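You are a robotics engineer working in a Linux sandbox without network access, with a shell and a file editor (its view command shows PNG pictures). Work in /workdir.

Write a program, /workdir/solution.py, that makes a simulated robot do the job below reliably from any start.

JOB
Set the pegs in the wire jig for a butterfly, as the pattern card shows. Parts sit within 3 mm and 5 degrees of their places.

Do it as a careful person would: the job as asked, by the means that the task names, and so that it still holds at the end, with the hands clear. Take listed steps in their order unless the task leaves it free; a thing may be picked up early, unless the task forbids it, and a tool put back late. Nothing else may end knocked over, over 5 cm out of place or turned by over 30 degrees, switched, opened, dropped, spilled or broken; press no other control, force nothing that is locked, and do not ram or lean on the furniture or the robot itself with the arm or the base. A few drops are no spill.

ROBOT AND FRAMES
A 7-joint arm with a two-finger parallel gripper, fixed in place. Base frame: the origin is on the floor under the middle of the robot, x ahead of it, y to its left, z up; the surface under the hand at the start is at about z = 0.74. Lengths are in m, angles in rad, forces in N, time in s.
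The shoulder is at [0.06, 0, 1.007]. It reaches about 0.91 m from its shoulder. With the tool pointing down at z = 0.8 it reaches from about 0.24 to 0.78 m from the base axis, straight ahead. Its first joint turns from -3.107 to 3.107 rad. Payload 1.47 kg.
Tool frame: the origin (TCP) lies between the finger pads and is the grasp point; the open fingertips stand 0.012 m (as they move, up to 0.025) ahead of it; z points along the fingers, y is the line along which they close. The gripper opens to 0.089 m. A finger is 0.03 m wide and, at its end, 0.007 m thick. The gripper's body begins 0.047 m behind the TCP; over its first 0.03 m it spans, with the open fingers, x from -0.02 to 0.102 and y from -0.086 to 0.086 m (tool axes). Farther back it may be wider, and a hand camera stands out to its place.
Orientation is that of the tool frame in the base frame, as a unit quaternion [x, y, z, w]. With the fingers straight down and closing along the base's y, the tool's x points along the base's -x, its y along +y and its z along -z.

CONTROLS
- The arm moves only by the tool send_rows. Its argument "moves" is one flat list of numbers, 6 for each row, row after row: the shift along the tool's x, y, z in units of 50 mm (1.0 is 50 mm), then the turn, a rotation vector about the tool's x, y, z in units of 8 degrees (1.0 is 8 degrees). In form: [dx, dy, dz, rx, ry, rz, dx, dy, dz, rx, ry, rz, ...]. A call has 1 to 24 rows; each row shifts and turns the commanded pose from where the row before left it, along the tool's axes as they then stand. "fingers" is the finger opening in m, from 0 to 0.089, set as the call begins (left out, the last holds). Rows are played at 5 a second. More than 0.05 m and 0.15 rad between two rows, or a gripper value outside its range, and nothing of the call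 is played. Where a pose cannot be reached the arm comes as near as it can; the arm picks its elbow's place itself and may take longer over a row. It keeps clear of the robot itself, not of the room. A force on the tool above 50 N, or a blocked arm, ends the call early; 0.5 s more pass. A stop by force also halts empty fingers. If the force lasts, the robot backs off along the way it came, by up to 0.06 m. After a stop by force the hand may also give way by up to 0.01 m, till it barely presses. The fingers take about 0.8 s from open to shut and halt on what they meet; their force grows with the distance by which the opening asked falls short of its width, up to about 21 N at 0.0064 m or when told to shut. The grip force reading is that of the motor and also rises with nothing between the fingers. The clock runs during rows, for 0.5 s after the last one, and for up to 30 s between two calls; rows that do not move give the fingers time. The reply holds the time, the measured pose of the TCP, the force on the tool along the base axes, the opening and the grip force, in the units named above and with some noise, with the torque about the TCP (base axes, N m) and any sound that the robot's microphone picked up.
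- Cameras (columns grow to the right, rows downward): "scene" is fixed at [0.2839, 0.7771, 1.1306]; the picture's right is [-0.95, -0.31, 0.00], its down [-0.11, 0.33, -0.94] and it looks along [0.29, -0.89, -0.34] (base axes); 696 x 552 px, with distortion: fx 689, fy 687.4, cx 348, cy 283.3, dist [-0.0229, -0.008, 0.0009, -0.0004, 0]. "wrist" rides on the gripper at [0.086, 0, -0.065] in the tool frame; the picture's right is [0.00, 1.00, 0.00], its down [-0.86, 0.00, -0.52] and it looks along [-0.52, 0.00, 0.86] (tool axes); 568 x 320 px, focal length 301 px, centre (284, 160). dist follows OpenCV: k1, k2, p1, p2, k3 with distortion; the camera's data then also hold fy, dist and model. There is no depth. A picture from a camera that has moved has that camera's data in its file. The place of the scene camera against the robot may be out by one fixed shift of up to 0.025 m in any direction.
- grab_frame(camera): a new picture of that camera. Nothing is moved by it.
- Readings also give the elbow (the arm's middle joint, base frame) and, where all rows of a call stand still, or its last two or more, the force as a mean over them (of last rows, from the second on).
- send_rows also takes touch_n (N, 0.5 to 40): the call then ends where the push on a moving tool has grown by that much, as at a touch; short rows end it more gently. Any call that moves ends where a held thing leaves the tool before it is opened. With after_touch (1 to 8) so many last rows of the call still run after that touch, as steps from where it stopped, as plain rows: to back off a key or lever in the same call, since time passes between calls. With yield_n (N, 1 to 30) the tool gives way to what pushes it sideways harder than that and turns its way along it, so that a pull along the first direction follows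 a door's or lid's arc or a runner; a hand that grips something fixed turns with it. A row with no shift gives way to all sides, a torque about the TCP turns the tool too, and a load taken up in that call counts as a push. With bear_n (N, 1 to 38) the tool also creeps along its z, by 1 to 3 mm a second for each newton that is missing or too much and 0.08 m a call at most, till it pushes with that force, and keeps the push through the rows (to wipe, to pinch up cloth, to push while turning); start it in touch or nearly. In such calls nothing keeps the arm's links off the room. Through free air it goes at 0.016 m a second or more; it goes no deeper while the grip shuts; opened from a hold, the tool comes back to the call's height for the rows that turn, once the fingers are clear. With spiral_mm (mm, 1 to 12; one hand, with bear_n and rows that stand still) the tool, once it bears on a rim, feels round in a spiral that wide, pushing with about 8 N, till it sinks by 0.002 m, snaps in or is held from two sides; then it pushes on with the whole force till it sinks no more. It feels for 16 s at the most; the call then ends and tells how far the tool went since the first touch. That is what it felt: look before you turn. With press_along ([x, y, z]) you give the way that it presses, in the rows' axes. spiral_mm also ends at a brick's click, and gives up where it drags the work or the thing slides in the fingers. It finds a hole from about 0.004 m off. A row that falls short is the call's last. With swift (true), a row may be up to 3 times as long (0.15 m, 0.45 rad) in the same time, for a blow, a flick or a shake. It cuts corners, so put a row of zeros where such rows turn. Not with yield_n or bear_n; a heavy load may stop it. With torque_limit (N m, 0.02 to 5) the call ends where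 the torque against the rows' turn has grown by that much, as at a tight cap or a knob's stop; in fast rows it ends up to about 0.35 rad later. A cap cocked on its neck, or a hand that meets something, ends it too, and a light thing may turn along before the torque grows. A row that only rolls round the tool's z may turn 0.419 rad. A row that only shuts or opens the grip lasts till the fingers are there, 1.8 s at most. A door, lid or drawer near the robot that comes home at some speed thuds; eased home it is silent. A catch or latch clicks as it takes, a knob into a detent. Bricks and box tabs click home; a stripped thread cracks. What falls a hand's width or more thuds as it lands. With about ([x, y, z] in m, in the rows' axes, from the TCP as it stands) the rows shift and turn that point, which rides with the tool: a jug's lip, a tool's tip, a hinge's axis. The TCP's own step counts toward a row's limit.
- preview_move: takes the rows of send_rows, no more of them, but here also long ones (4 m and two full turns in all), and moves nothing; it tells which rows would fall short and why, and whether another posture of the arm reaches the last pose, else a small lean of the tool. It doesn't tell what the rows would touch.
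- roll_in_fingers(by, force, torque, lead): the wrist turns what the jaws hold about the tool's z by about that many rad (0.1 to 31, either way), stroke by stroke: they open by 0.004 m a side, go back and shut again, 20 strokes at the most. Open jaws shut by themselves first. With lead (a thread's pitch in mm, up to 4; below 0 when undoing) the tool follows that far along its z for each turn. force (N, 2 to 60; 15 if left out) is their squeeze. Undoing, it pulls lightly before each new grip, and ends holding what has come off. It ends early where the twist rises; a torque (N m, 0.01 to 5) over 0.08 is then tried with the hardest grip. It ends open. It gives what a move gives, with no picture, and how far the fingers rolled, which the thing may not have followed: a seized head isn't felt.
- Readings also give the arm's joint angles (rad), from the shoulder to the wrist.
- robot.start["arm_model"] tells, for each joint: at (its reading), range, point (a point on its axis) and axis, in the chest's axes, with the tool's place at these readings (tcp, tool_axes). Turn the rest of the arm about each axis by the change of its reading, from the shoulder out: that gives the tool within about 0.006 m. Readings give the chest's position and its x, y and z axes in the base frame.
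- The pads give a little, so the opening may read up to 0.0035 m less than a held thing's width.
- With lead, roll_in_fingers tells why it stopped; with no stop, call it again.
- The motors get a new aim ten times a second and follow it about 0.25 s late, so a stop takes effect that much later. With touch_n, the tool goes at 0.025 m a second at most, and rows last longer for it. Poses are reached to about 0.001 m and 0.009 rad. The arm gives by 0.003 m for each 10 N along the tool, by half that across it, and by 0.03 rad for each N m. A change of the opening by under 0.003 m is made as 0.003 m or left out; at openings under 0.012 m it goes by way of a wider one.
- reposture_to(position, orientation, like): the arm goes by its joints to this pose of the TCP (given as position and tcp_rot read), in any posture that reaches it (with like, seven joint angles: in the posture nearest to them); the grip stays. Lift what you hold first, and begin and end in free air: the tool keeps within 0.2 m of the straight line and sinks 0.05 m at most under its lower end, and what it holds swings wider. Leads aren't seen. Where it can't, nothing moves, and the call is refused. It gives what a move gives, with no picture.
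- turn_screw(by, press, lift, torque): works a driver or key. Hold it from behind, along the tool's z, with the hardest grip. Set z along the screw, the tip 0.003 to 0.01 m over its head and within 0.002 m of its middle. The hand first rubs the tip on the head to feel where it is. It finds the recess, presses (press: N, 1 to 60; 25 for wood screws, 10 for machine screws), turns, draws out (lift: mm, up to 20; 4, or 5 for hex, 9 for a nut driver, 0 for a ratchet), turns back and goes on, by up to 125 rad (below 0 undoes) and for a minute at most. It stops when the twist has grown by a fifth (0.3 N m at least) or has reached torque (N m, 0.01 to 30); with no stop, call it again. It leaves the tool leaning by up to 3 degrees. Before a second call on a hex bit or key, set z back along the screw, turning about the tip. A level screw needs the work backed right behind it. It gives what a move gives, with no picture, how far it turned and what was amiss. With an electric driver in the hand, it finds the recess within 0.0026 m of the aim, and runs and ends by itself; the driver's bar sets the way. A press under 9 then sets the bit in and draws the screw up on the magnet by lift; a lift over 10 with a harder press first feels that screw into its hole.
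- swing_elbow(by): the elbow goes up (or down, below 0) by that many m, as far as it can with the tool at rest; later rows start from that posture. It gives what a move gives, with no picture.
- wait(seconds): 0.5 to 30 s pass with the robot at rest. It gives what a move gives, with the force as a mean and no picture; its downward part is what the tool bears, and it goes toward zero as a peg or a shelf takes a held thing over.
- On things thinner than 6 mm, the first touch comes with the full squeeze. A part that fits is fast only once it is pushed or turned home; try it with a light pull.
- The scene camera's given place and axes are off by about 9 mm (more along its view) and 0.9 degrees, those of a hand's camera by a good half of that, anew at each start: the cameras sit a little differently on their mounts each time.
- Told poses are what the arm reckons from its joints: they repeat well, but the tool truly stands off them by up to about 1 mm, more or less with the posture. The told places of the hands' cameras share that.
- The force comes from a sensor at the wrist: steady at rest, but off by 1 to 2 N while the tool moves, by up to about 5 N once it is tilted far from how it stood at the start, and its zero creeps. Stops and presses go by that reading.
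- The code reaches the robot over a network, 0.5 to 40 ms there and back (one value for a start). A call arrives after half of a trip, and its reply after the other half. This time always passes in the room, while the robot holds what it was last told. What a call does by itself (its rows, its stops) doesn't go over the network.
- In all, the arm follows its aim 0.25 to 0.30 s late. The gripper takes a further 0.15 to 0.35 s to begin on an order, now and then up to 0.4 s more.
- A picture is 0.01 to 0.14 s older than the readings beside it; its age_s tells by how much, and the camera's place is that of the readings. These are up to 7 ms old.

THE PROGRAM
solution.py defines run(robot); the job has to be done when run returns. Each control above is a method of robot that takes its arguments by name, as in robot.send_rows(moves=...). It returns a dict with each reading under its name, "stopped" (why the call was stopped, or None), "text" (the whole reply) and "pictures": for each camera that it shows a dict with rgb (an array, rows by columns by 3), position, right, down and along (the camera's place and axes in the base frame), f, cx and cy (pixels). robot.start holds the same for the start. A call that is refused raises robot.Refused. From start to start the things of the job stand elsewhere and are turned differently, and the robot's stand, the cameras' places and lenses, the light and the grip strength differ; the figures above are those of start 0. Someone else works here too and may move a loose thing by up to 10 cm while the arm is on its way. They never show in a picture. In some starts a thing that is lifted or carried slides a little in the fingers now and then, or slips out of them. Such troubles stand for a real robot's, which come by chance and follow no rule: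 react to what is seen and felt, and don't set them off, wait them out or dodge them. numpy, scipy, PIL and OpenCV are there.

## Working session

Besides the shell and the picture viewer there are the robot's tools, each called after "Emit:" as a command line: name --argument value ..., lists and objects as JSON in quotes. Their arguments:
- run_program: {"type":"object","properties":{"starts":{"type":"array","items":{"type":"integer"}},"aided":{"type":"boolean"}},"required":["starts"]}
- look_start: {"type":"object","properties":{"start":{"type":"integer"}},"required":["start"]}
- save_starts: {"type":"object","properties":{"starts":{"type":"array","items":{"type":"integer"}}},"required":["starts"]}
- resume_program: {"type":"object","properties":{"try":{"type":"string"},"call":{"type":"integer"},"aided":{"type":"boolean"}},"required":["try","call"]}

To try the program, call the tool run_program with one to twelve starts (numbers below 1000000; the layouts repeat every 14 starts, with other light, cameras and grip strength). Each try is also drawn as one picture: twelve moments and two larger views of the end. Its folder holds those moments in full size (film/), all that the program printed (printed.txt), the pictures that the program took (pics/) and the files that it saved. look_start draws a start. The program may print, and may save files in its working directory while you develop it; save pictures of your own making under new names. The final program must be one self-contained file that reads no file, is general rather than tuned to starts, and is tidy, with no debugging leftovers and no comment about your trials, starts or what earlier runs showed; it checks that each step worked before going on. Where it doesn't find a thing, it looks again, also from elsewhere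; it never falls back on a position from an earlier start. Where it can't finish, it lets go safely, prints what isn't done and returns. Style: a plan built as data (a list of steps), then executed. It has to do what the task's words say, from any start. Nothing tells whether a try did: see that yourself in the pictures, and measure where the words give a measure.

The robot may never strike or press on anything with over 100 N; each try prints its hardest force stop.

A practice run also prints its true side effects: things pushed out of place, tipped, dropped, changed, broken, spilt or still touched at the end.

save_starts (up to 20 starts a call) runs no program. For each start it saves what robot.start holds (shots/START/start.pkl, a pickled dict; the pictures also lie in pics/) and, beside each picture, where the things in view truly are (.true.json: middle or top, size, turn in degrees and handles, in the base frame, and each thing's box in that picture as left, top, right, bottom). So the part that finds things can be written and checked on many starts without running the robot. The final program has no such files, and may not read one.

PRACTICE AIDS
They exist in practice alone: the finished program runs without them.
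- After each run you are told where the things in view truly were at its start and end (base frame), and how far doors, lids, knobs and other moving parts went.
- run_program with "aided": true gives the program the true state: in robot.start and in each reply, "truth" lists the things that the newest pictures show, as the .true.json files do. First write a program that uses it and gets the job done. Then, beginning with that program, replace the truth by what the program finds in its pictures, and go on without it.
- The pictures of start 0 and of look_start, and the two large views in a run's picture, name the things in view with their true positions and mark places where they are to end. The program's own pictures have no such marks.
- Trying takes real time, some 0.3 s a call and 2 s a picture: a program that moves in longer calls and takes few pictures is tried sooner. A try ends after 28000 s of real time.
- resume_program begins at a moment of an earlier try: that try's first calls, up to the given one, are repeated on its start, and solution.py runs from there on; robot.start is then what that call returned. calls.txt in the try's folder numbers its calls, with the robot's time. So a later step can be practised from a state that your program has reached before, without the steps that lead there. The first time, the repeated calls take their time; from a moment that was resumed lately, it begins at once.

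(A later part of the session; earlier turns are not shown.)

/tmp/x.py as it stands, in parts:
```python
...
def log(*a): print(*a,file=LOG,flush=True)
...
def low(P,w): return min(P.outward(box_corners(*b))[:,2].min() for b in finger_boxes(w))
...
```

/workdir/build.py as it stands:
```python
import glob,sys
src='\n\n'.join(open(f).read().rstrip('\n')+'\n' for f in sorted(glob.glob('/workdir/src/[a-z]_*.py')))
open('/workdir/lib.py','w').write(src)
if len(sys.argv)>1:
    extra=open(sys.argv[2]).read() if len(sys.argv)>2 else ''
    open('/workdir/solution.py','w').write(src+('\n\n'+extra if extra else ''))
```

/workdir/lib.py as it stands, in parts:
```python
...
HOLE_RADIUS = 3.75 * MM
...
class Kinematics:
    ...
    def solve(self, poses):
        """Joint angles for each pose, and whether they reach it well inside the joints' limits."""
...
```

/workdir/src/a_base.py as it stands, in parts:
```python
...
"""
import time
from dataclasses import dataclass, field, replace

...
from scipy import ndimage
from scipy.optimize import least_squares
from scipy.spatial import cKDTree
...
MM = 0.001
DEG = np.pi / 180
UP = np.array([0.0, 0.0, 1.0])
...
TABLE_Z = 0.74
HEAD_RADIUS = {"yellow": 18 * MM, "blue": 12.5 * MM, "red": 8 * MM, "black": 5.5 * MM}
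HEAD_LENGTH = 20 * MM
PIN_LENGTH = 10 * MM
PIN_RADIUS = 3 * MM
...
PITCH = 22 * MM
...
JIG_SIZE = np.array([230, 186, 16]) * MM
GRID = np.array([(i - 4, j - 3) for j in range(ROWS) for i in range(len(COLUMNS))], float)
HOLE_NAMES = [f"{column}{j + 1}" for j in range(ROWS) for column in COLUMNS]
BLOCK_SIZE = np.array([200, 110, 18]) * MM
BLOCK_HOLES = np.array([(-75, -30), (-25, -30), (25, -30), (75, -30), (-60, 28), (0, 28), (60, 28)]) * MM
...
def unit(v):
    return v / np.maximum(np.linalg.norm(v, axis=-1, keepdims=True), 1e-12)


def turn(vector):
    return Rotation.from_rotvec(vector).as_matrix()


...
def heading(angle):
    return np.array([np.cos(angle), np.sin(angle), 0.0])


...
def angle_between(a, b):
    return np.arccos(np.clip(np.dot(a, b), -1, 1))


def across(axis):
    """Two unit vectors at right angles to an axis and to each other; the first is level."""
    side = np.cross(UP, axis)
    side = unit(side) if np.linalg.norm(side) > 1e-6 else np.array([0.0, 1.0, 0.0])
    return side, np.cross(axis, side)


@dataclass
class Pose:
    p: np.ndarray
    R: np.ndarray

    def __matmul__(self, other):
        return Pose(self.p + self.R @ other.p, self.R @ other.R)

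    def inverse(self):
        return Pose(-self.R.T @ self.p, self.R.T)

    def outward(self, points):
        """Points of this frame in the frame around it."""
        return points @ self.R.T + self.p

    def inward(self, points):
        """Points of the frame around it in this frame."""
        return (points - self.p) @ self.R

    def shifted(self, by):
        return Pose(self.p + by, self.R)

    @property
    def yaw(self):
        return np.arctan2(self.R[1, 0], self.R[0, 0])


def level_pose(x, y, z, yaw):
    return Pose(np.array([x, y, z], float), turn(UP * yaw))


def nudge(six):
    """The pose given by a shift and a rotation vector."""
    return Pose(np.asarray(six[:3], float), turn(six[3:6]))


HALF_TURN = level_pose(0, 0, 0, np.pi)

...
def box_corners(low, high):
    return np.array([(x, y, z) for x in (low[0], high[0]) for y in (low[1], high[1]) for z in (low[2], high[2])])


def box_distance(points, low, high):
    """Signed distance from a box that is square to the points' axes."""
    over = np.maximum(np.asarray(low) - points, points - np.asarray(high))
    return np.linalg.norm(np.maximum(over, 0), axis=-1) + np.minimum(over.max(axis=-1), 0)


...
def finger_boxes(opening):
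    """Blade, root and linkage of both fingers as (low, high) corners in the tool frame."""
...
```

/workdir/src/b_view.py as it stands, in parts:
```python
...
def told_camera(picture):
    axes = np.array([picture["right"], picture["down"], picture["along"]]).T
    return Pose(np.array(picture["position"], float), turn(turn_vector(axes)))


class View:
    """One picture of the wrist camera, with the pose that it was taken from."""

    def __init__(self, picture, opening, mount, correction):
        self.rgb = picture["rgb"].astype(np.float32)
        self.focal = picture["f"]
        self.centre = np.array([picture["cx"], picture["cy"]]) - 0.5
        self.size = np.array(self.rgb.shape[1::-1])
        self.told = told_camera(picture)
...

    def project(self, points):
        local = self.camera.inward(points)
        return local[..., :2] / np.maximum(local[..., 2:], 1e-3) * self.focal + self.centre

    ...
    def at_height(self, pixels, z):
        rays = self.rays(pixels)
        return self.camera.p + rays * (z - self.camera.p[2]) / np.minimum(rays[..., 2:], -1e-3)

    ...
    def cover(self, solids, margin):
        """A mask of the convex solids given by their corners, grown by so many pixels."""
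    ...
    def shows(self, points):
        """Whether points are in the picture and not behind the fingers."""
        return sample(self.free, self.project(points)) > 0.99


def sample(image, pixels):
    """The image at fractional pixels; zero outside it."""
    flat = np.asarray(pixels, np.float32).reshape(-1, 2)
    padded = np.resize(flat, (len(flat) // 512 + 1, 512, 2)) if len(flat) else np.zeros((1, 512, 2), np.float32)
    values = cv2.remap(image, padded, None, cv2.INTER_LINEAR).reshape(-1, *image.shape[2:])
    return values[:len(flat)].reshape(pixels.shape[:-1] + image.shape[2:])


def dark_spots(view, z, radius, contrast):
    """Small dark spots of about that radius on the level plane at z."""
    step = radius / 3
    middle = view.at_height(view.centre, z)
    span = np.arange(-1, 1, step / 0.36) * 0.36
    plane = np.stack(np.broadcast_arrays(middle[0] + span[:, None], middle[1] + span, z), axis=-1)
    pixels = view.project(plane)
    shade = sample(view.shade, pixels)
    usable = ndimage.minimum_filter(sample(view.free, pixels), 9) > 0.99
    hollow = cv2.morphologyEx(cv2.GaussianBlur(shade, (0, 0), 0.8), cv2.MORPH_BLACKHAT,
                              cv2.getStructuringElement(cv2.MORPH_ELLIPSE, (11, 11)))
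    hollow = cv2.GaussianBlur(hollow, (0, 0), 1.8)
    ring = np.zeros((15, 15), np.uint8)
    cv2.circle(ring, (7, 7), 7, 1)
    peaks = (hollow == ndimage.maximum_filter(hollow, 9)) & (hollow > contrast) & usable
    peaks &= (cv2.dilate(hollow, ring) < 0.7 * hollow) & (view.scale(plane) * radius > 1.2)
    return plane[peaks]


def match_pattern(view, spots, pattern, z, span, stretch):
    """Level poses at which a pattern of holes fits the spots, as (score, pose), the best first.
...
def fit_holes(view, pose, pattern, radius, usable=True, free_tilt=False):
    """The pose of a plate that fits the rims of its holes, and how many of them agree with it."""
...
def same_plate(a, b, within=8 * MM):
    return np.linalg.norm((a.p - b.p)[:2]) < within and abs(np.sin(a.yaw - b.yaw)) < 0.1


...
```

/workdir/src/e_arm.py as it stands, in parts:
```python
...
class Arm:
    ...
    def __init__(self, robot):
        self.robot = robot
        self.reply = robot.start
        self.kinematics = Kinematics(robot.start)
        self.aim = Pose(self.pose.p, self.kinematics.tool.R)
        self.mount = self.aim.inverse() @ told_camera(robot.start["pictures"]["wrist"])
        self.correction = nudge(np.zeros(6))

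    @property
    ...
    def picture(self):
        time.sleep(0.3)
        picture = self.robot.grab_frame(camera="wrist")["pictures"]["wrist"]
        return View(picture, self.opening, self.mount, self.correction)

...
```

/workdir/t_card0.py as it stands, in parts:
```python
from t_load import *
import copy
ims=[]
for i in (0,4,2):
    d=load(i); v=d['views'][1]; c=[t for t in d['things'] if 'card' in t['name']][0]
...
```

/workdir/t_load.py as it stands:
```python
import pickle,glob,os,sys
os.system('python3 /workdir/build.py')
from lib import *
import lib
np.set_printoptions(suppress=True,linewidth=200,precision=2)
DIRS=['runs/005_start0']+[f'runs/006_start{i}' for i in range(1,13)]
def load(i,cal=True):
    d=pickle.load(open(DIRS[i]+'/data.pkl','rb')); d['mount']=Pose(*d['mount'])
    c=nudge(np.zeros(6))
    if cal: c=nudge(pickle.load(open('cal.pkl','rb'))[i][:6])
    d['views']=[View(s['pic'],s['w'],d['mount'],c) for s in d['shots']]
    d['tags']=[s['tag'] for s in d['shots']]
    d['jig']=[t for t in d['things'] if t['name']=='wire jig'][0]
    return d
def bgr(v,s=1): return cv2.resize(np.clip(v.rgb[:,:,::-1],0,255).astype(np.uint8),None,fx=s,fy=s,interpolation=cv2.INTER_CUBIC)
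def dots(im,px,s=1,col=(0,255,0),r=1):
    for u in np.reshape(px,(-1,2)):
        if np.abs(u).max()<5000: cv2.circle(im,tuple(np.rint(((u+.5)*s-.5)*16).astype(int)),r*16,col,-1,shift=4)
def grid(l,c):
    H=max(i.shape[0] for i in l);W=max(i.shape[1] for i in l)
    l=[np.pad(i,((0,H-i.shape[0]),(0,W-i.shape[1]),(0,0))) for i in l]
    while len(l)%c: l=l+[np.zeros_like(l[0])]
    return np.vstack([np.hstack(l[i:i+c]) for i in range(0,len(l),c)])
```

View /workdir/v/a.png

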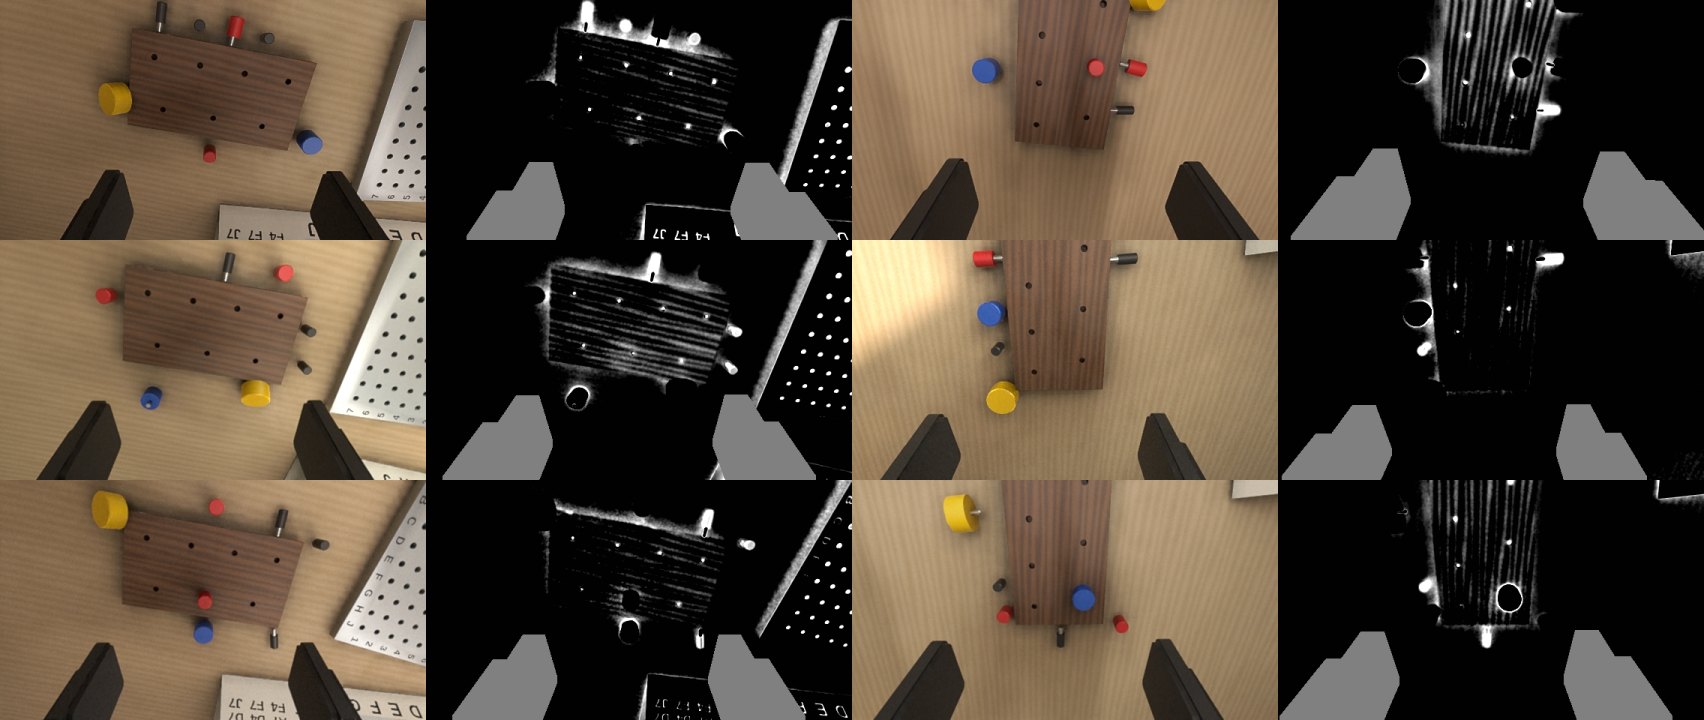

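```bash
cd /workdir
python3 - <<'E'
s=open('/workdir/src/b_view.py').read()
a=s.index('class View:'); b=s.index('    def project(self')
s=s[:a]+'''@dataclass
class Calibration:
    """The camera's told place on the tool, its true place against the told one, and its colour cast."""
    mount: Pose
    correction: Pose = field(default_factory=lambda: nudge(np.zeros(6)))
    cast: np.ndarray = field(default_factory=lambda: np.zeros(3))


class View:
    """One picture of the wrist camera, with the pose that it was taken from."""

    def __init__(self, picture, opening, calibration):
        self.rgb = picture["rgb"].astype(np.float32)
        self.focal = picture["f"]
        self.centre = np.array([picture["cx"], picture["cy"]]) - 0.5
        self.told = told_camera(picture)
        self.tool = self.told @ calibration.mount.inverse()
        self.opening = opening
        self.calibrate(calibration)

    def calibrate(self, calibration):
        self.camera = self.told @ calibration.correction
        self.free = 1 - self.cover([self.tool.outward(box_corners(*box)) for box in finger_boxes(self.opening)], 5)
        self.shade = np.log(self.rgb.mean(axis=2) + 12)
        red, green, blue = cv2.split(np.log(cv2.GaussianBlur(self.rgb, (0, 0), 0.6) + 12) - np.float32(calibration.cast))
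        self.warmth = red - blue
        hues = {"red": red - 2 * green + blue - 0.3, "yellow": 2.1 * green - 1.1 * red - blue - 0.27, "blue": blue - red - 0.2}
        self.looks = {colour: np.clip(hue / 0.3 + 0.5, 0, 1) for colour, hue in hues.items()}
        self.looks["black"] = -(red + green + blue) / 3 - 2 * np.maximum(self.warmth, -2 * self.warmth)

    def seen_from(self, frame):
        """The same picture with the camera's place given in another frame."""
        other = copy.copy(self)
        other.camera = frame.inverse() @ self.camera
        return other

'''+s[b:]
a=s.index('def dark_spots'); b=s.index('    hollow = cv2.morph')
s=s[:a]+'''def level_grid(view, z, step):
    """Points of the level plane at z around the middle of the picture, and their pixels."""
    middle = view.at_height(view.centre, z)
    span = np.arange(-0.36, 0.36, step)
    plane = np.stack(np.broadcast_arrays(middle[0] + span[:, None], middle[1] + span, z), axis=-1)
    return plane, view.project(plane)


def disc(diameter):
    return cv2.getStructuringElement(cv2.MORPH_ELLIPSE, (diameter, diameter))


def dark_spots(view, z, radius, contrast):
    """Small dark spots of about that radius on the level plane at z."""
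    plane, pixels = level_grid(view, z, radius / 3)
    shade = sample(view.shade, pixels)
    usable = ndimage.minimum_filter(sample(view.free, pixels), 9) > 0.99
'''+s[b:]
s=s.replace('''cv2.MORPH_BLACKHAT,
                              cv2.getStructuringElement(cv2.MORPH_ELLIPSE, (11, 11)))''','cv2.MORPH_BLACKHAT, disc(11))')
open('/workdir/src/b_view.py','w').write(s)
s=open('/workdir/src/a_base.py').read()
s=s.replace('import time\n','import copy\nimport time\n')
open('/workdir/src/a_base.py','w').write(s)
s=open('/workdir/src/e_arm.py').read()
s=s.replace('''        self.mount = self.aim.inverse() @ told_camera(robot.start["pictures"]["wrist"])
        self.correction = nudge(np.zeros(6))
''','''        self.calibration = Calibration(self.aim.inverse() @ told_camera(robot.start["pictures"]["wrist"]))
''').replace('self.mount, self.correction)','self.calibration)')
open('/workdir/src/e_arm.py','w').write(s)
s=open('/workdir/t_load.py').read()
s=s.replace("""    d['views']=[View(s['pic'],s['w'],d['mount'],c) for s in d['shots']]
""","""    C=Calibration(d['mount'],c,np.array([.025,0,-.025])); d['C']=C
    d['views']=[View(s['pic'],s['w'],C) if only is None or s['tag'] in only else None for s in d['shots']]
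    d['J']=level_pose(*pickle.load(open('cal.pkl','rb'))[i][6:])
""").replace('def load(i,cal=True)','def load(i,cal=True,only=None)')
open('/workdir/t_load.py','w').write(s)
E
cat > src/c_things.py <<'E'
# ---------------------------------------------------------------- the things on the table

@dataclass(eq=False)
class Box:
    """A solid box, given by the pose of its top and its corners in that frame."""
    pose: Pose
    low: np.ndarray
    high: np.ndarray
    holes: np.ndarray = None

    def distance(self, points):
        return box_distance(self.pose.inward(points), self.low, self.high)

    def corners(self):
        return self.pose.outward(box_corners(self.low, self.high))

    def outline(self):
        """Points along the edges of the top."""
        x, y = (np.linspace(low, high, int((high - low) / (5 * MM))) for low, high in zip(self.low[:2], self.high[:2]))
        flat = [(a, b) for a in x for b in y[[0, -1]]] + [(a, b) for a in x[[0, -1]] for b in y]
        return self.pose.outward(np.c_[flat, np.zeros(len(flat))])

    def hole_points(self):
        return self.pose.outward(np.c_[self.holes, np.zeros(len(self.holes))])

    def hides(self, eye, points):
        """Whether the box stands between the eye and the points."""
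        origin = self.pose.inward(eye)
        rays = self.pose.inward(points) - origin + 1e-12
        a, b = (self.low - origin) / rays, (self.high - MM * UP - origin) / rays
        return np.minimum(a, b).max(axis=-1) < np.minimum(np.maximum(a, b).min(axis=-1), 0.995)


def plate(pose, size, holes):
    return Box(pose, size * [-0.5, -0.5, -1], size * [0.5, 0.5, 0], holes)


def jig_at(pose):
    return plate(pose, JIG_SIZE, GRID * PITCH)


def block_at(pose):
    return plate(pose, BLOCK_SIZE, BLOCK_HOLES)


@dataclass(eq=False)
class Peg:
    """A peg, given by the middle of its head and the direction from there to its pin."""
    colour: str
    middle: np.ndarray
    axis: np.ndarray

    @property
    def radius(self):
        return HEAD_RADIUS[self.colour]

    @property
    def tip(self):
        return self.middle + self.axis * (HEAD_LENGTH / 2 + PIN_LENGTH)

    @property
    def tilt(self):
        return angle_between(self.axis, -UP)

    def carried(self, pose):
        return Peg(self.colour, pose.outward(self.middle), pose.R @ self.axis)

    def ring(self, along, radius, count):
        side, other = across(self.axis)
        angles = np.arange(count)[:, None] * 2 * np.pi / count
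        return self.middle + along * self.axis + radius * (np.cos(angles) * side + np.sin(angles) * other)

    def surface(self):
        """Points on the head and on the end of the pin."""
        rings = [self.ring(along, self.radius, 12) for along in (-HEAD_LENGTH / 2, 0, HEAD_LENGTH / 2)]
        return np.vstack(rings + [self.ring(HEAD_LENGTH / 2 + PIN_LENGTH, PIN_RADIUS, 4)])

    def outline(self, view, count):
        """Points along the head's outline as a camera sees it, and their outward normals in the picture."""
        rims = np.vstack([self.ring(end * HEAD_LENGTH / 2, self.radius, 32) for end in (-1, 1)])
        pixels = view.project(rims)
        hull = cv2.convexHull(pixels.astype(np.float32), returnPoints=False)[:, 0]
        sides = pixels[np.roll(hull, -1)] - pixels[hull]
        ends = np.r_[0, np.cumsum(np.linalg.norm(sides, axis=1))]
        place = np.interp((np.arange(count) + 0.5) / count * ends[-1], ends, np.arange(len(ends)))
        side, share = place.astype(int) % len(hull), place[:, None] % 1
        points = rims[hull[side]] * (1 - share) + rims[np.roll(hull, -1)[side]] * share
        return points, unit(sides[side, ::-1] * [1, -1])


@dataclass
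class Table:
    """What is known of the things on the table."""
    z: float = TABLE_Z
    jig: Box = None
    card: Box = None
    blocks: list = field(default_factory=list)
    loose: list = field(default_factory=list)
    seated: dict = field(default_factory=dict)

    @property
    def plates(self):
        return ([self.jig] if self.jig else []) + self.blocks

    @property
    def boxes(self):
        return self.plates + ([self.card] if self.card else [])

    def hole(self, name):
        return self.jig.hole_points()[HOLE_NAMES.index(name)]

    def seat(self, name, colour):
        """A peg as it stands in that hole of the jig."""
        return Peg(colour, self.hole(name) + UP * HEAD_LENGTH / 2, -UP)

    @property
    def pegs(self):
        return self.loose + [self.seat(name, colour) for name, colour in self.seated.items()]

    def height(self, points):
        """The height of whatever flat top lies under the points."""
        z = np.full(points.shape[:-1], self.z)
        for box in self.plates:
            z[(np.abs(box.pose.inward(points)[..., :2]) < box.high[:2]).all(axis=-1)] = box.pose.p[2]
        return z

    def in_sight(self, view, points):
        shown = view.shows(points)
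        for box in self.boxes:
            shown &= ~box.hides(view.camera.p, points)
        return shown
E
cat > src/d_find.py <<'E'
# ---------------------------------------------------------------- finding the card, the blocks and the pegs

CARD_PITCH = 32.8 * MM
CARD_DOT_RADIUS = 3.5 * MM
CARD_SLOPE = 60 * DEG
CARD_BOUNDS = np.array([(-0.172, -0.155, -0.12), (0.275, 0.165, 0)])


def card_marks(view, pose):
    """For each node of the card's lattice the colour of its disc, "" for a bare dot, or None if neither is there."""
    nodes = pose.outward(np.c_[GRID * CARD_PITCH, np.zeros(len(GRID))])
    spokes = np.array([heading(a) for a in (np.arange(8) + 0.5) * 45 * DEG]) @ pose.R.T
    rings = nodes[:, None] + 6.3 * MM * spokes
    paper = np.percentile(sample(view.shade, view.project(nodes[:, None] + 14 * MM * spokes)), 80, axis=1)
    ring_shade = sample(view.shade, view.project(rings)) - paper[:, None]
    centre_shade = sample(view.shade, view.project(nodes)) - paper
    marks = []
    for ring, shade, centre in zip(rings, ring_shade, centre_shade):
        hues = [colour for colour in ("red", "yellow", "blue") if np.median(sample(view.looks[colour], view.project(ring))) > 0.5]
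        if not view.shows(ring).all():
            marks.append(None)
        elif hues or np.sort(shade)[-2] < -0.35:
            marks.append(hues[0] if hues else "black")
        else:
            marks.append("" if centre < np.sort(shade)[1] - 0.15 else None)
    return marks


def read_card(view, near):
    """The card that leans back at about that point, facing the robot, and its pattern as {hole: colour}; or None."""
    for yaw in np.array([0, 8, -8, 16, -16, 24, -24, 32, -32]) * DEG:
        frame = Pose(near, turn(UP * (yaw - np.pi / 2)) @ turn([CARD_SLOPE, 0, 0]))
        square = view.seen_from(frame)
        spots = dark_spots(square, 0, CARD_DOT_RADIUS, 0.07)
        tried = []
        for score, pose in match_pattern(square, spots, GRID * CARD_PITCH, 0, CARD_PITCH, 0.25):
            if score < 15 or len(tried) == 4 or any(same_plate(pose, other, 0.015) for other in tried):
                continue
            tried.append(pose)
            pose = pose if np.cos(pose.yaw) > 0 else pose @ HALF_TURN
            for _ in range(2):
                pose = fit_holes(square, pose, GRID * CARD_PITCH, CARD_DOT_RADIUS, free_tilt=True)[0]
            marks = card_marks(view, frame @ pose)
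            if None not in marks:
                return Box(frame @ pose, *CARD_BOUNDS), {name: mark for name, mark in zip(HOLE_NAMES, marks) if mark}
    return None
E
cat > t_card.py <<'E'
from t_load import *
import time
for cal in (False,True):
  for i in range(13):
    d=load(i,cal,('card',)); v=d['views'][1]; t=time.time()
    r=read_card(v,d['J'].p+[.22,0,.11])
    T=[t for t in d['things'] if 'card' in t['name']][0]
    if r is None: print(i,None); continue
    b,p=r; print(i,len(p),hash(str(sorted(p.items())))%1000,(b.pose.outward(np.array([.047,.016,0]))-T['centre'])*1000,round(b.pose.yaw/DEG-T['yaw'],1),round(np.arccos(b.pose.R[2,2])/DEG,1),b.corners()[:,2].min().round(3),round(time.time()-t,2))
print(p)
E
python3 t_card.py
```

```text
0 14 490 [2.95 0.84 0.79] 0.0 60.0 0.664 0.25Traceback (most recent call last):
  File "/workdir/t_card.py", line 7, in <module>
    T=[t for t in d['things'] if 'card' in t['name']][0]
      ~~~~~~~~~~~~~~~~~~~~~~~~~~~~~~~~~~~~~~~~~~~~~~~^^^
IndexError: list index out of range
```

```bash
cd /workdir; cat > t_card.py <<'E'
from t_load import *
import time
for cal in (False,True):
  for i in range(13):
    d=load(i,cal,('card',)); v=d['views'][1]; t=time.time()
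    r=read_card(v,d['J'].p+[.22,0,.11])
    if r is None: print(i,None); continue
    b,p=r; lo=b.corners()[[1,5]]; print(i,len(p),hash(str(sorted(p.items())))%1000,b.pose.p*1000,round(b.pose.yaw/DEG,1),round(np.arccos(b.pose.R[2,2])/DEG,1),lo.ravel()*1000,round(time.time()-t,2))
print(p)
E
python3 t_card.py
```

```text
0 14 258 [825.68  18.24 860.2 ] -86.0 60.0 [ 736.33  185.16  726.92  767.73 -260.72  724.3 ] 0.25
1 14 258 [913.82  34.61 863.4 ] -86.5 60.4 [ 827.05  201.13  727.94  854.15 -245.04  729.67] 0.23
2 14 258 [940.72  96.06 866.34] -96.4 60.6 [ 884.4   275.71  731.59  834.26 -168.46  730.91] 0.22
3 14 258 [844.3  160.48 858.68] -96.3 60.3 [ 786.9   341.26  725.89  737.88 -103.02  721.22] 0.22
4 14 258 [835.74 108.7  861.17] -89.9 60.5 [ 759.3   280.56  726.14  759.82 -166.44  726.32] 0.23
5 14 258 [857.74 184.59 852.75] -95.6 59.8 [796.92 362.56 717.71 753.21 -82.29 720.46] 0.24
6 14 258 [883.57  28.71 861.63] -81.0 60.0 [ 780.09  185.76  726.59  850.28 -255.69  728.75] 0.44
7 14 258 [923.58 110.76 867.31] -90.8 60.3 [ 849.16  284.39  733.42  843.09 -162.57  731.45] 0.26
8 14 258 [965.62  -1.3  854.42] -84.3 59.6 [ 870.67  161.71  720.19  914.98 -283.09  721.44] 0.25
9 14 258 [900.88  79.99 863.15] -95.3 61.0 [ 841.82  258.79  728.42  800.69 -186.31  726.41] 0.25
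10 14 258 [833.85 180.98 855.68] -84.3 59.6 [ 738.44  344.65  722.57  783.2  -100.1   721.21] 0.25
11 14 258 [875.53 162.54 856.22] -88.2 60.3 [ 793.3   331.69  721.18  807.28 -115.09  722.38] 0.25
12 14 258 [874.27 119.11 854.6 ] -82.7 59.7 [ 774.98  279.05  719.8   831.6  -164.35  722.39] 0.54
0 14 258 [825.5   12.09 858.93] -86.1 59.9 [ 736.18  178.69  725.24  766.69 -267.27  724.2 ] 0.24
1 14 258 [906.46  31.86 858.83] -87.2 59.7 [ 820.06  200.08  725.24  841.64 -246.4   724.59] 0.25
2 14 258 [948.08  93.38 859.21] -96.2 59.9 [ 889.27  272.81  725.22  841.11 -171.59  725.06] 0.26
3 14 258 [849.81 155.08 858.83] -95.7 59.9 [ 789.32  333.86  724.72  745.2  -110.95  724.9 ] 0.23
4 14 258 [826.26 103.18 858.42] -90.5 59.8 [ 749.89  276.38  725.09  745.85 -170.6   723.4 ] 0.24
5 14 258 [859.1  190.13 856.84] -95.3 59.8 [797.22 368.55 722.88 756.   -76.55 723.04] 0.24
6 14 258 [886.63  36.63 859.37] -81.0 59.9 [ 782.89  194.2   725.14  852.85 -247.29  725.58] 0.45
7 14 258 [925.5  102.24 860.18] -91.4 60.0 [ 852.18  276.35  726.33  841.46 -170.52  725.3 ] 0.23
8 14 258 [955.66  -5.62 859.25] -84.9 59.8 [ 862.61  158.58  725.12  902.73 -286.61  725.5 ] 0.23
9 14 258 [895.09  85.17 859.82] -95.1 59.9 [ 832.84  263.44  725.82  793.22 -181.8   725.67] 0.24
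10 14 258 [838.7  179.63 859.52] -84.3 59.9 [ 744.16  343.28  725.77  788.55 -101.5   724.99] 0.23
11 14 258 [870.29 168.78 859.36] -88.3 60.0 [ 787.52  338.49  725.35  801.12 -108.3   724.86] 0.24
12 14 258 [880.36 124.74 858.66] -82.7 59.8 [ 781.25  285.71  724.96  837.74 -157.71  724.28] 0.31
{'E1': 'red', 'C2': 'blue', 'G2': 'blue', 'A3': 'red', 'J3': 'red', 'D4': 'black', 'F4': 'black', 'B5': 'yellow', 'E5': 'red', 'H5': 'yellow', 'A7': 'black', 'D7': 'black', 'F7': 'black', 'J7': 'black'}
```

```bash
cd /workdir; sed -i 's/CARD_BOUNDS = .*/CARD_BOUNDS = np.array([(-0.172, -0.142, -0.12), (0.275, 0.172, 0)])/' src/d_find.py
cat >> src/d_find.py <<'E'


def peg_blobs(view, colour, z):
    """Points on the level plane at z where the picture has a patch that may be a peg of that colour."""
    step = 1.5 * MM
    plane, pixels = level_grid(view, z, step)
    look, free = sample(view.looks[colour], pixels), sample(view.free, pixels) > 0.99
    free &= view.scale(plane) * np.abs(view.rays(pixels)[..., 2]) > 500
    if colour == "black":
        look = cv2.morphologyEx(np.where(free, look, look[free].max()), cv2.MORPH_OPEN, disc(5))
        look = cv2.morphologyEx(look, cv2.MORPH_TOPHAT, disc(13))
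        patches = (look > 0.25) & (look > 0.6 * ndimage.maximum_filter(look, 11))
    else:
        patches = look > 0.5
    labels, count = ndimage.label(patches & free)
    areas = np.bincount(labels.ravel())[1:] * step ** 2
    centres = np.c_[[ndimage.mean(plane[..., k], labels, np.arange(count) + 1) for k in range(3)]].T.reshape(-1, 3)
    return centres[(areas > 1.2 * HEAD_RADIUS[colour] ** 2) & (areas < 30 * HEAD_RADIUS[colour] ** 2)]


def find_blocks(views, table):
    """The peg blocks, by the pattern of their holes; a hole with a peg in it counts as well."""
    z, guesses = table.z + BLOCK_SIZE[2], []
    for view in views:
        spots = np.vstack([dark_spots(view, z, HOLE_RADIUS, 0.12)] + [peg_blobs(view, colour, z + 0.008) for colour in HEAD_RADIUS])
        spots = spots[(table.jig.distance(spots) > 0.01) & (table.card.distance(spots) > 0.01)]
        for span in (0.05, 0.06):
            guesses += [(score, pose, view) for score, pose in match_pattern(view, spots, BLOCK_HOLES, z, span, 0.02)[:20]]
    blocks = []
    for score, pose, view in sorted(guesses, key=lambda guess: -guess[0]):
        block = block_at(Pose(np.r_[pose.p[:2], z], pose.R))
        if score > 4.3 and all(other.distance(block.hole_points()).min() > 0.01 for other in blocks + [table.jig]):
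            blocks.append(block_at(fit_holes(view, block.pose, BLOCK_HOLES, HOLE_RADIUS)[0]))
    return blocks


def contrast(view, colour, pixels, normals, reach):
    """How much more the picture looks like that colour inside an outline than outside it, from -1 to 1."""
    inside, outside = (sample(view.looks[colour], pixels + side * reach * normals) for side in (-1, 1))
    return np.tanh((inside - outside) / 0.45)


def support(peg, views, table, shifts=np.zeros((1, 3)), reach=1.2 * MM):
    """For each shift of the peg: the mean contrast along its outlines, and the share of them that is in sight."""
    total, shown = np.zeros(len(shifts)), np.zeros(len(shifts))
    for view in views:
        points, normals = peg.outline(view, 28)
        points = points + shifts[:, None]
        seen = table.in_sight(view, points)
        total += (contrast(view, peg.colour, view.project(points), normals, reach * view.scale(peg.middle)) * seen).mean(axis=1)
        shown += seen.mean(axis=1)
    return total / len(views), shown / len(views)


def resting_poses(colour):
    """The ways in which a peg can rest on a flat top, as (height of the head's middle, axis)."""
    radius, half = HEAD_RADIUS[colour], HEAD_LENGTH / 2
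    poses = [(half + PIN_LENGTH, -UP), (half, UP)] + [(radius, heading(yaw)) for yaw in np.arange(0, 180, 15) * DEG]
    lean = np.arctan2(PIN_LENGTH, radius - PIN_RADIUS)
    if lean < 50 * DEG:
        height = radius * np.sin(lean) + half * np.cos(lean)
        poses += [(height, heading(yaw) * np.sin(lean) - UP * np.cos(lean)) for yaw in np.arange(0, 360, 24) * DEG]
    return poses


def fit_outline(peg, views, visible, play):
    """The peg moved so that its outlines lie on the edges in the pictures.

    visible(view, points) tells which points count. play holds the likely sizes of the change, as the columns of a
    matrix with six rows: a shift of the middle, and a turn about it.
    """
    def moved(x):
        change = play @ x
        return Pose(peg.middle + change[:3], turn(change[3:])) @ Pose(-peg.middle, np.eye(3))
    x, offsets = np.zeros(play.shape[1]), np.linspace(-1, 1, 21)
    for reach in (2.5 * MM, 1.5 * MM, 1.2 * MM):
        rows, misses, weights = [], [], []
        now = peg.carried(moved(x))
        for view in views:
            points, normals = now.outline(view, 60)
            pixels, scale = view.project(points), view.scale(now.middle)
            steps = offsets * max(reach * scale, 2)
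            profile = sample(view.looks[peg.colour], pixels[:, None] + normals[:, None] * steps[:, None])
            fall = np.maximum(profile[:, :-4] - profile[:, 4:], 0)
            peak = np.maximum(fall - 0.7 * fall.max(axis=1, keepdims=True), 0) + 1e-9
            misses.append(peak @ steps[2:-2] / peak.sum(axis=1))
            weights.append(np.tanh(fall.sum(axis=1) / 1.6) ** 2 * visible(view, points))
            motions = [0.01 * (change[:3] + np.cross(change[3:], points - now.middle)) for change in play.T]
            rows.append(np.stack([((view.project(points + m) - pixels) * normals).sum(axis=1) / 0.01 for m in motions], 1))
        rows, misses, weights = np.vstack(rows), np.concatenate(misses), np.concatenate(weights)
        rows, step = np.c_[rows, np.full(len(rows), 0.3)], np.zeros(len(x) + 1)
        for softness in (3, 1.5, 0.8, 0.8):
            weighted = rows.T * weights / (1 + ((misses - rows @ step) / softness) ** 2)
            step = np.linalg.solve(weighted @ rows + np.eye(len(step)), weighted @ misses - np.r_[x, 0])
        x = x + step[:-1]
    return peg.carried(moved(x))


def resting_play(peg):
    """How far the true pose of a resting peg may be from a guess at it."""
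    side, other = across(peg.axis)
    leaning = 20 * DEG < peg.tilt < 70 * DEG
    turns = [(10 if leaning else 2) * DEG * side, (2 if abs(peg.axis[2]) > 0.95 else 10) * DEG * other]
    return np.r_[np.c_[np.diag([3, 3, 1]) * MM, np.zeros((3, 2))], np.c_[np.zeros((3, 3)), np.transpose(turns)]]


def pin_contrast(peg, views, table):
    """How much more detail the pictures have across the place of the pin than beside it."""
    total = 0
    for view in views:
        line = peg.middle + peg.axis * (HEAD_LENGTH / 2 + np.arange(2, 10)[:, None] * MM)
        side = unit(np.cross(peg.axis, peg.middle - view.camera.p))
        profile = sample(view.shade, view.project(line[:, None] + side * np.arange(-7, 7.1, 0.5)[:, None] * MM))
        towards = unit(view.camera.p - peg.middle)
        clear = np.linalg.norm(np.cross(towards, peg.axis)) * np.arange(2, 10) * MM > -peg.radius * (towards @ peg.axis)
        seen = table.in_sight(view, line) & clear
        if seen.sum() >= 3:
            bends = np.abs(np.diff(profile[seen].mean(axis=0), 2))
            total += seen.mean() * (bends[6:-6].sum() - np.r_[bends[:5], bends[-5:]].sum())
    return total


def fit_resting(colour, near, views, table, span=7.5 * MM):
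    """The resting peg near that point which fits the pictures best, and its support; or (None, 0)."""
    views = [view for view in views if view.shows(near)]
    steps = np.arange(-span, span + 1e-6, 1.5 * MM)
    shifts = np.array([(x, y, 0) for x in steps for y in steps])
    floors = table.height(near + shifts)
    guesses = []
    for floor in np.unique(floors) if views else []:
        for height, axis in resting_poses(colour):
            peg = Peg(colour, np.r_[near[:2], floor + height], axis)
            scores = support(peg, views, table, shifts[floors == floor], 1.8 * MM)[0]
            guesses.append((scores.max(), replace(peg, middle=peg.middle + shifts[floors == floor][scores.argmax()])))
    guesses.sort(key=lambda guess: -guess[0])
    fits = []
    for score, peg in guesses[:3]:
        if score > max(0.1, 0.8 * guesses[0][0]):
            peg = fit_outline(peg, views, table.in_sight, resting_play(peg))
            fits.append((*(value[0] for value in support(peg, views, table)), peg))
    if not fits:
        return None, 0
    score, shown, peg = max(fits, key=lambda fit: fit[0])
    if abs(peg.axis[2]) < 0.35:
        peg = max(peg, replace(peg, axis=-peg.axis), key=lambda way: pin_contrast(way, views, table))
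    elif peg.axis[2] > 0.9 and any(np.linalg.norm((box.hole_points() - peg.middle)[:, :2], axis=1).min() < 3 * MM
                                   for box in table.plates):
        peg = replace(peg, axis=-peg.axis)
    return peg, score / max(shown, 1.2 / len(views))


def find_pegs(views, table):
    """All pegs that the pictures show, as (peg, support)."""
    found = []
    for colour in HEAD_RADIUS:
        blobs = np.vstack([peg_blobs(view, colour, table.z + 0.016) for view in views])
        blobs = blobs[table.card.distance(blobs) > 5 * MM]
        while len(blobs):
            close = np.linalg.norm(blobs[:, None] - blobs, axis=2) < 9 * MM
            group = close[close.sum(axis=1).argmax()]
            near, blobs = blobs[group].mean(axis=0), blobs[~group]
            if any(np.linalg.norm((near - peg.middle)[:2]) < peg.radius + 6 * MM for peg, score in found if score > 0.6):
                continue
            peg, score = fit_resting(colour, near, views, table)
            if peg:
                found.append((peg, score))
    return found
E
cat > t_peg.py <<'E'
from t_load import *
import time,sys
def cmp(d,found,verbose=True):
    T=[t for t in d['things'] if 'jig peg' in t['name']]; used=set(); out=[]
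    for p,s in sorted(found,key=lambda f:-f[1]):
        c=p.middle+5*MM*p.axis
        e=[np.linalg.norm(c-t['centre']) if t['name'].startswith(p.colour) else 9 for t in T]; k=int(np.argmin(e)); t=T[k]
        if e[k]<.014 and k not in used:
            used.add(k); dt=p.tilt/DEG-t['tilt']; dy=(np.arctan2(p.axis[1],p.axis[0])/DEG-t['yaw'])%180-90 if t['tilt']==90 else 0
            out.append((p.colour,t['tilt'],s,*((c-t['centre'])*1000),dt,dy))
            if e[k]>.002 or abs(dt)>4 or abs(dy)>4 or s<.6: print('   off',p.colour,t['centre'],t['tilt'],'s %.2f'%s,(c-t['centre'])*1000,'%.0f %.0f'%(dt,dy))
        elif s>.35: print('   false',p.colour,c*1000,'s %.2f'%s,'tilt %.0f'%(p.tilt/DEG))
    for k,t in enumerate(T):
        if k not in used: print('   MISSED',t['name'],t['centre'],t['tilt'])
    return out
if __name__=='__main__':
  allo=[]
  for i in map(int,sys.argv[1:]):
    d=load(i,True,('card','side','block')); t=time.time()
    tb=Table(z=d['J'].p[2]-.016,jig=jig_at(d['J'])); tb.card=read_card(d['views'][1],d['J'].p+[.22,0,.11])[0]
    vs=[v for v in d['views'][2:] if v]
    tb.blocks=find_blocks(vs,tb); t1=time.time()
    B=[t for t in d['things'] if 'block' in t['name']]
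    f=find_pegs(vs,tb)
    print(i,[(min(round(np.linalg.norm(b.pose.p-t['centre']-[0,0,.009])*1000,1) for t in B),round(b.pose.yaw/DEG)) for b in tb.blocks],len(f),'%.1f %.1f'%(t1-t,time.time()-t1))
    allo+=cmp(d,f)
  A=np.array([o[2:] for o in allo]); print(A.mean(0),A.std(0))
E
python3 t_peg.py 0 1 2 3 2>&1 | tail -60
```

```text
0 [(np.float64(1.4), -90), (np.float64(1.2), -90)] 82 1.4 9.6
   off yellow [0.613, -0.392, 0.755] 37 s 0.93 [ 0.59  0.06 -2.05] -1 0
   off red [0.649, 0.35, 0.755] 0 s 0.92 [ 1.43  1.17 -1.63] 2 0
   off red [0.663, -0.276, 0.755] 0 s 0.92 [ 1.9   0.45 -1.19] 2 0
   off yellow [0.654, 0.235, 0.755] 39 s 0.92 [ 1.5  0.5 -1.5] -3 0
   off black [0.661, 0.174, 0.755] 0 s 0.83 [ 1.28  0.26 -1.89] 1 0
   off blue [0.625, -0.158, 0.755] 0 s 0.70 [ 1.66  0.42 -1.28] 2 0
   false black [ 529.29 -281.07  753.14] s 0.45 tilt 179
   false black [ 529.93 -267.27  753.32] s 0.44 tilt 178
   false black [ 590.8  -393.75  753.65] s 0.41 tilt 177
   false black [ 613.39 -368.22  761.36] s 0.38 tilt 90
   false black [519.51 -59.64 760.42] s 0.37 tilt 90
   false black [ 556.06 -250.97  760.63] s 0.35 tilt 90
1 [(np.float64(1.2), -90), (np.float64(1.1), -90)] 66 1.3 7.9
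   off red [0.568, -0.219, 0.755] 0 s 0.96 [-1.25  0.09  2.25] 2 0
   off yellow [0.719, 0.248, 0.754] 33 s 0.94 [ 0.11 -0.02 -1.86] -5 0
   off yellow [0.694, -0.112, 0.754] 33 s 0.94 [-1.37 -0.24 -0.65] -5 0
   false black [698.37 251.29 747.92] s 0.61 tilt 90
   false black [ 674.76 -114.72  746.19] s 0.54 tilt 90
   false black [701.54 232.16 754.79] s 0.42 tilt 4
   false black [567.03   0.72 761.73] s 0.36 tilt 90
2 [(np.float64(1.8), -90), (np.float64(1.6), -89)] 62 1.3 7.2
   off blue [0.615, -0.174, 0.755] 0 s 0.75 [-0.79  1.21  1.23] 7 0
   off red [0.762, -0.235, 0.755] 0 s 0.73 [ 0.11 -1.01  0.41] 6 0
   false black [ 625.03 -295.46  756.74] s 0.50 tilt 173
   false black [ 624.81 -294.68  756.03] s 0.48 tilt 7
   false black [632.76 298.45 755.51] s 0.45 tilt 174
   false black [ 846.48 -158.32  756.06] s 0.44 tilt 6
   false black [ 623.37 -254.18  755.59] s 0.42 tilt 1
   false black [ 649.16 -103.97  746.68] s 0.40 tilt 90
   false black [764.61 249.24 747.27] s 0.38 tilt 91
   false black [ 750.09 -242.24  754.92] s 0.36 tilt 3
3 [(np.float64(0.5), -90), (np.float64(0.5), -95)] 77 1.2 8.4
   false black [ 670.2  -191.38  754.7 ] s 0.49 tilt 5
   false black [527.23 245.9  756.27] s 0.48 tilt 3
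   false black [ 662.18 -249.98  746.18] s 0.47 tilt 90
   false black [526.86 293.89 747.4 ] s 0.45 tilt 88
   false black [752.32 -98.7  754.95] s 0.41 tilt 6
   false black [785.37 285.33 755.24] s 0.39 tilt 3
   false black [494.35 277.91 749.66] s 0.36 tilt 90
   false black [542.11 -55.21 761.64] s 0.35 tilt 91
   false black [ 571.28 -198.93  761.9 ] s 0.35 tilt 91
   false black [564.48 -11.29 761.55] s 0.35 tilt 90
[ 0.86  0.    0.25 -0.22  0.84  0.  ] [0.08 1.01 0.47 0.9  1.99 0.22]
```

```bash
cd /workdir; python3 - <<'E'
s=open('/workdir/src/b_view.py').read()
s=s.replace('''        self.looks["black"] = -(red + green + blue) / 3 - 2 * np.maximum(self.warmth, -2 * self.warmth)
''','''        self.looks["black"] = -(red + green + blue) / 3 - 2 * np.minimum(np.maximum(self.warmth, -2 * self.warmth), 0.6)
        self.coloured = np.max(list(hues.values()), axis=0) > 0
''').replace("self.coloured = np.max(list(hues.values()), axis=0) > 0","self.plain = np.float32(np.max(list(hues.values()), axis=0) < 0)")
open('/workdir/src/b_view.py','w').write(s)
s=open('/workdir/src/d_find.py').read()
s=s.replace('''    inside, outside = (sample(view.looks[colour], pixels + side * reach * normals) for side in (-1, 1))
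    return np.tanh((inside - outside) / 0.45)
''','''    inside, outside = pixels - reach * normals, pixels + reach * normals
    step = np.tanh((sample(view.looks[colour], inside) - sample(view.looks[colour], outside)) / 0.45)
    return step * (0.3 + 0.7 * sample(view.plain, outside)) if colour == "black" else step
''')
a=s.index('def resting_play'); b=s.index('def pin_contrast')
s=s[:a]+'''def resting_play(peg, slack=1 * DEG):
    """How far the true pose of a resting peg may be from a guess at it."""
    side, other = across(peg.axis)
    leaning = 20 * DEG < peg.tilt < 70 * DEG
    turns = [max(slack, leaning * 10 * DEG) * side, max(slack, (abs(peg.axis[2]) < 0.95) * 10 * DEG) * other]
    return block_diag(np.diag([3, 3, 1]) * MM, np.transpose(turns)) * np.r_[1, 1, 1, 1, 1]


'''.replace(' * np.r_[1, 1, 1, 1, 1]','')+s[b:]
a=s.index('def fit_resting')
s=s[:a]+'''def fit_resting(colour, near, views, table, span=7.5 * MM):
    """The resting peg near that point which fits the pictures best, and its support; or (None, 0)."""
    views = [view for view in views if view.shows(near)]
    steps = np.arange(-span, span + 1e-6, 1.5 * MM)
    shifts = np.array([(x, y, 0) for x in steps for y in steps])
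    floors = table.height(near + shifts)
    guesses = []
    for floor in np.unique(floors) if views else []:
        for height, axis in resting_poses(colour):
            peg, places = Peg(colour, np.r_[near[:2], floor + height], axis), shifts[floors == floor]
            for box in table.plates:
                places = places[box.distance(peg.head_points() + places[:, None]).min(axis=1) > -2.5 * MM]
            if len(places):
                scores = support(peg, views, table, places, 1.8 * MM)[0]
                guesses.append((scores.max(), replace(peg, middle=peg.middle + places[scores.argmax()])))
    guesses.sort(key=lambda guess: -guess[0])
    fits = []
    for rough, guess in guesses[:3]:
        for slack, penalty in ((0.5 * DEG, 0), (15 * DEG, 0.06)) if rough > max(0.1, 0.85 * guesses[0][0]) else ():
            peg = fit_outline(guess, views, table.in_sight, resting_play(guess, slack))
            (score,), (shown,) = support(peg, views, table)
            fits.append((score - penalty * shown, score / max(shown, min(1, 1.2 / len(views))), peg))
    if not fits:
        return None, 0
    _, score, peg = max(fits, key=lambda fit: fit[0])
    if abs(peg.axis[2]) < 0.35:
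        peg = max(peg, replace(peg, axis=-peg.axis), key=lambda way: pin_contrast(way, views, table))
    elif peg.axis[2] > 0.9 and any(np.linalg.norm((box.hole_points() - peg.middle)[:, :2], axis=1).min() < 3 * MM
                                   for box in table.plates):
        peg = replace(peg, axis=-peg.axis)
    return peg, score


def find_pegs(views, table):
    """All pegs that the pictures show."""
    found = []
    for colour in HEAD_RADIUS:
        blobs = np.vstack([peg_blobs(view, colour, table.z + 0.016) for view in views])
        blobs = blobs[table.card.distance(blobs) > 5 * MM]
        while len(blobs):
            close = np.linalg.norm(blobs[:, None] - blobs, axis=2) < 9 * MM
            group = close[close.sum(axis=1).argmax()]
            near, blobs = blobs[group].mean(axis=0), blobs[~group]
            if group.sum() < 0.3 * sum(table.in_sight(view, near + UP * 0.01) for view in views):
                continue
            if all(np.linalg.norm((near - peg.middle)[:2]) > peg.radius + 6 * MM for peg, _ in found):
                peg, score = fit_resting(colour, near, views, table)
                if score > LEAST_SUPPORT and not any(peg.overlaps(other) for other, _ in found):
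                    found.append((peg, score))
    return found
'''
s=s.replace('CARD_PITCH = 32.8','LEAST_SUPPORT = 0.35\nCARD_PITCH = 32.8',1)
open('/workdir/src/d_find.py','w').write(s)
s=open('/workdir/src/a_base.py').read()
s=s.replace('from scipy.optimize','from scipy.linalg import block_diag\nfrom scipy.optimize')
open('/workdir/src/a_base.py','w').write(s)
s=open('/workdir/src/c_things.py').read()
s=s.replace('''    def surface(self):
        """Points on the head and on the end of the pin."""
        rings = [self.ring(along, self.radius, 12) for along in (-HEAD_LENGTH / 2, 0, HEAD_LENGTH / 2)]
        return np.vstack(rings + [self.ring(HEAD_LENGTH / 2 + PIN_LENGTH, PIN_RADIUS, 4)])
''','''    def head_points(self, count=8):
        return np.vstack([self.ring(end * HEAD_LENGTH / 2, self.radius, count) for end in (-1, 0, 1)])

    def surface(self):
        return np.vstack([self.head_points(16), self.ring(HEAD_LENGTH / 2 + PIN_LENGTH, PIN_RADIUS, 4)])

    def distance(self, points):
        """Signed distance from the head."""
        along = (points - self.middle) @ self.axis
        out = np.linalg.norm(points - self.middle - along[..., None] * self.axis, axis=-1)
        return box_distance(np.stack([along, out], axis=-1), [-HEAD_LENGTH / 2, -1], [HEAD_LENGTH / 2, self.radius])

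    def overlaps(self, other):
        return other.distance(np.vstack([self.head_points(), self.middle])).min() < -2 * MM
''')
open('/workdir/src/c_things.py','w').write(s)
E
sed -i 's/e\[k\]>.002 or/e[k]>.003 or/; s/elif s>.35/elif s>.42/' t_peg.py
(python3 t_peg.py 0 1 2 3 4 5 6 > /tmp/a.txt 2>&1 &  sleep 1; python3 t_peg.py 7 8 9 10 11 12 > /tmp/b.txt 2>&1; wait); cat /tmp/a.txt /tmp/b.txt | sed 's/np.float64//g'
```

```text
0 [((1.4), -90), ((1.2), -90)] 18 1.3 10.0
   off blue [0.625, -0.158, 0.755] 0 s 0.79 [ 2.19  1.04 -1.5 ] 8 0
   false black [ 529.34 -353.98  744.48] s 0.45 tilt 90
1 [((1.2), -90), ((1.1), -90)] 16 1.4 7.2
   off yellow [0.719, 0.248, 0.754] 33 s 0.94 [ 0.11 -0.02 -1.86] -5 0
   off yellow [0.694, -0.112, 0.754] 33 s 0.94 [-1.37 -0.24 -0.65] -5 0
2 [((1.8), -90), ((1.6), -89)] 16 1.4 6.8
   off blue [0.617, 0.364, 0.755] 0 s 0.88 [-0.6   2.08  0.62] 9 0
   off blue [0.615, -0.174, 0.755] 0 s 0.81 [-0.73  2.17  1.16] 12 0
   off black [0.759, -0.143, 0.755] 0 s 0.80 [1.99 2.27 3.69] 180 0
   off red [0.762, -0.235, 0.755] 0 s 0.78 [ 0.79 -1.22  0.04] 9 0
   false black [ 846.26 -158.04  756.34] s 0.46 tilt 16
3 [((0.5), -90), ((0.5), -95)] 19 1.4 10.1
4 [((1.5), -90), ((2.0), -90)] 15 1.2 7.0
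   off blue [0.664, -0.23, 0.755] 0 s 0.88 [1.43 0.82 4.97] 171 0
   off red [0.656, 0.199, 0.755] 0 s 0.81 [ 2.78 -1.59  2.66] 174 0
   off blue [0.581, 0.411, 0.755] 0 s 0.80 [ 3.85  7.59 -2.75] 30 0
   off red [0.658, 0.336, 0.748] 90 s 0.71 [4.86 1.73 5.76] 89 -81
5 [((1.9), -90), ((1.8), -90)] 18 1.3 7.5
   off blue [0.694, -0.292, 0.755] 180 s 0.83 [-0.51  0.44 -1.89] -8 0
   off black [0.665, 0.278, 0.755] 0 s 0.78 [0.35 0.65 3.75] 180 0
   off blue [0.604, 0.419, 0.752] 90 s 0.76 [-1.22  1.95 -2.92] -11 4
   false black [756.2  -62.1  744.46] s 0.50 tilt 90
6 [((1.3), -90), ((1.2), -90)] 15 1.4 10.3
   off blue [0.712, 0.2, 0.755] 0 s 0.90 [2.82 0.45 4.92] 167 0
   false black [801.75 120.44 756.47] s 0.67 tilt 29
[ 0.85  0.19  0.63 -0.18 10.26 -0.75] [ 0.08  1.23  0.97  1.52 39.31  8.11]
7 [((0.8), -90), ((0.7), -90)] 17 1.5 12.8
   false black [854.06 197.14 756.26] s 0.51 tilt 24
8 [((0.6), -90), ((0.6), -90)] 16 1.4 7.5
   off black [0.764, 0.22, 0.755] 0 s 0.84 [ 1.19 -0.35  7.04] 180 0
   off blue [0.713, 0.44, 0.755] 180 s 0.83 [-0.68  0.11  0.69] -8 0
9 [((1.6), -90), ((1.3), -90)] 18 1.2 9.5
   off blue [0.714, -0.305, 0.752] 44 s 0.96 [1.02 0.42 0.28] -4 0
   off red [0.608, 0.315, 0.763] 0 s 0.91 [1.01 2.02 0.76] 7 0
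   off yellow [0.652, 0.118, 0.754] 33 s 0.87 [-0.74 -3.14  0.42] 8 0
10 [((0.9), -90), ((1.1), -90)] 14 1.2 8.5
   off red [0.574, -0.003, 0.748] 90 s 0.91 [ 1.48  0.9  -1.11] -16 -5
   off yellow [0.616, 0.39, 0.763] 0 s 0.89 [-2.33 -0.04  5.74] 15 0
   off blue [0.597, 0.508, 0.755] 0 s 0.88 [0.85 0.54 0.33] 8 0
   off blue [0.661, -0.018, 0.755] 0 s 0.80 [4.87 3.95 1.74] 180 0
11 [((1.0), -90), ((1.1), -90)] 15 1.4 6.2
   false black [544.46 752.97 746.17] s 0.49 tilt 90
12 [((0.2), -90), ((0.3), -90)] 18 1.3 8.5
   off blue [0.686, 0.497, 0.755] 180 s 0.88 [ 0.33 -0.28  0.3 ] -8 0
[ 0.87  0.43 -0.1   0.44  4.35 -0.01] [ 0.08  0.82  0.82  1.18 27.61  0.58]
```

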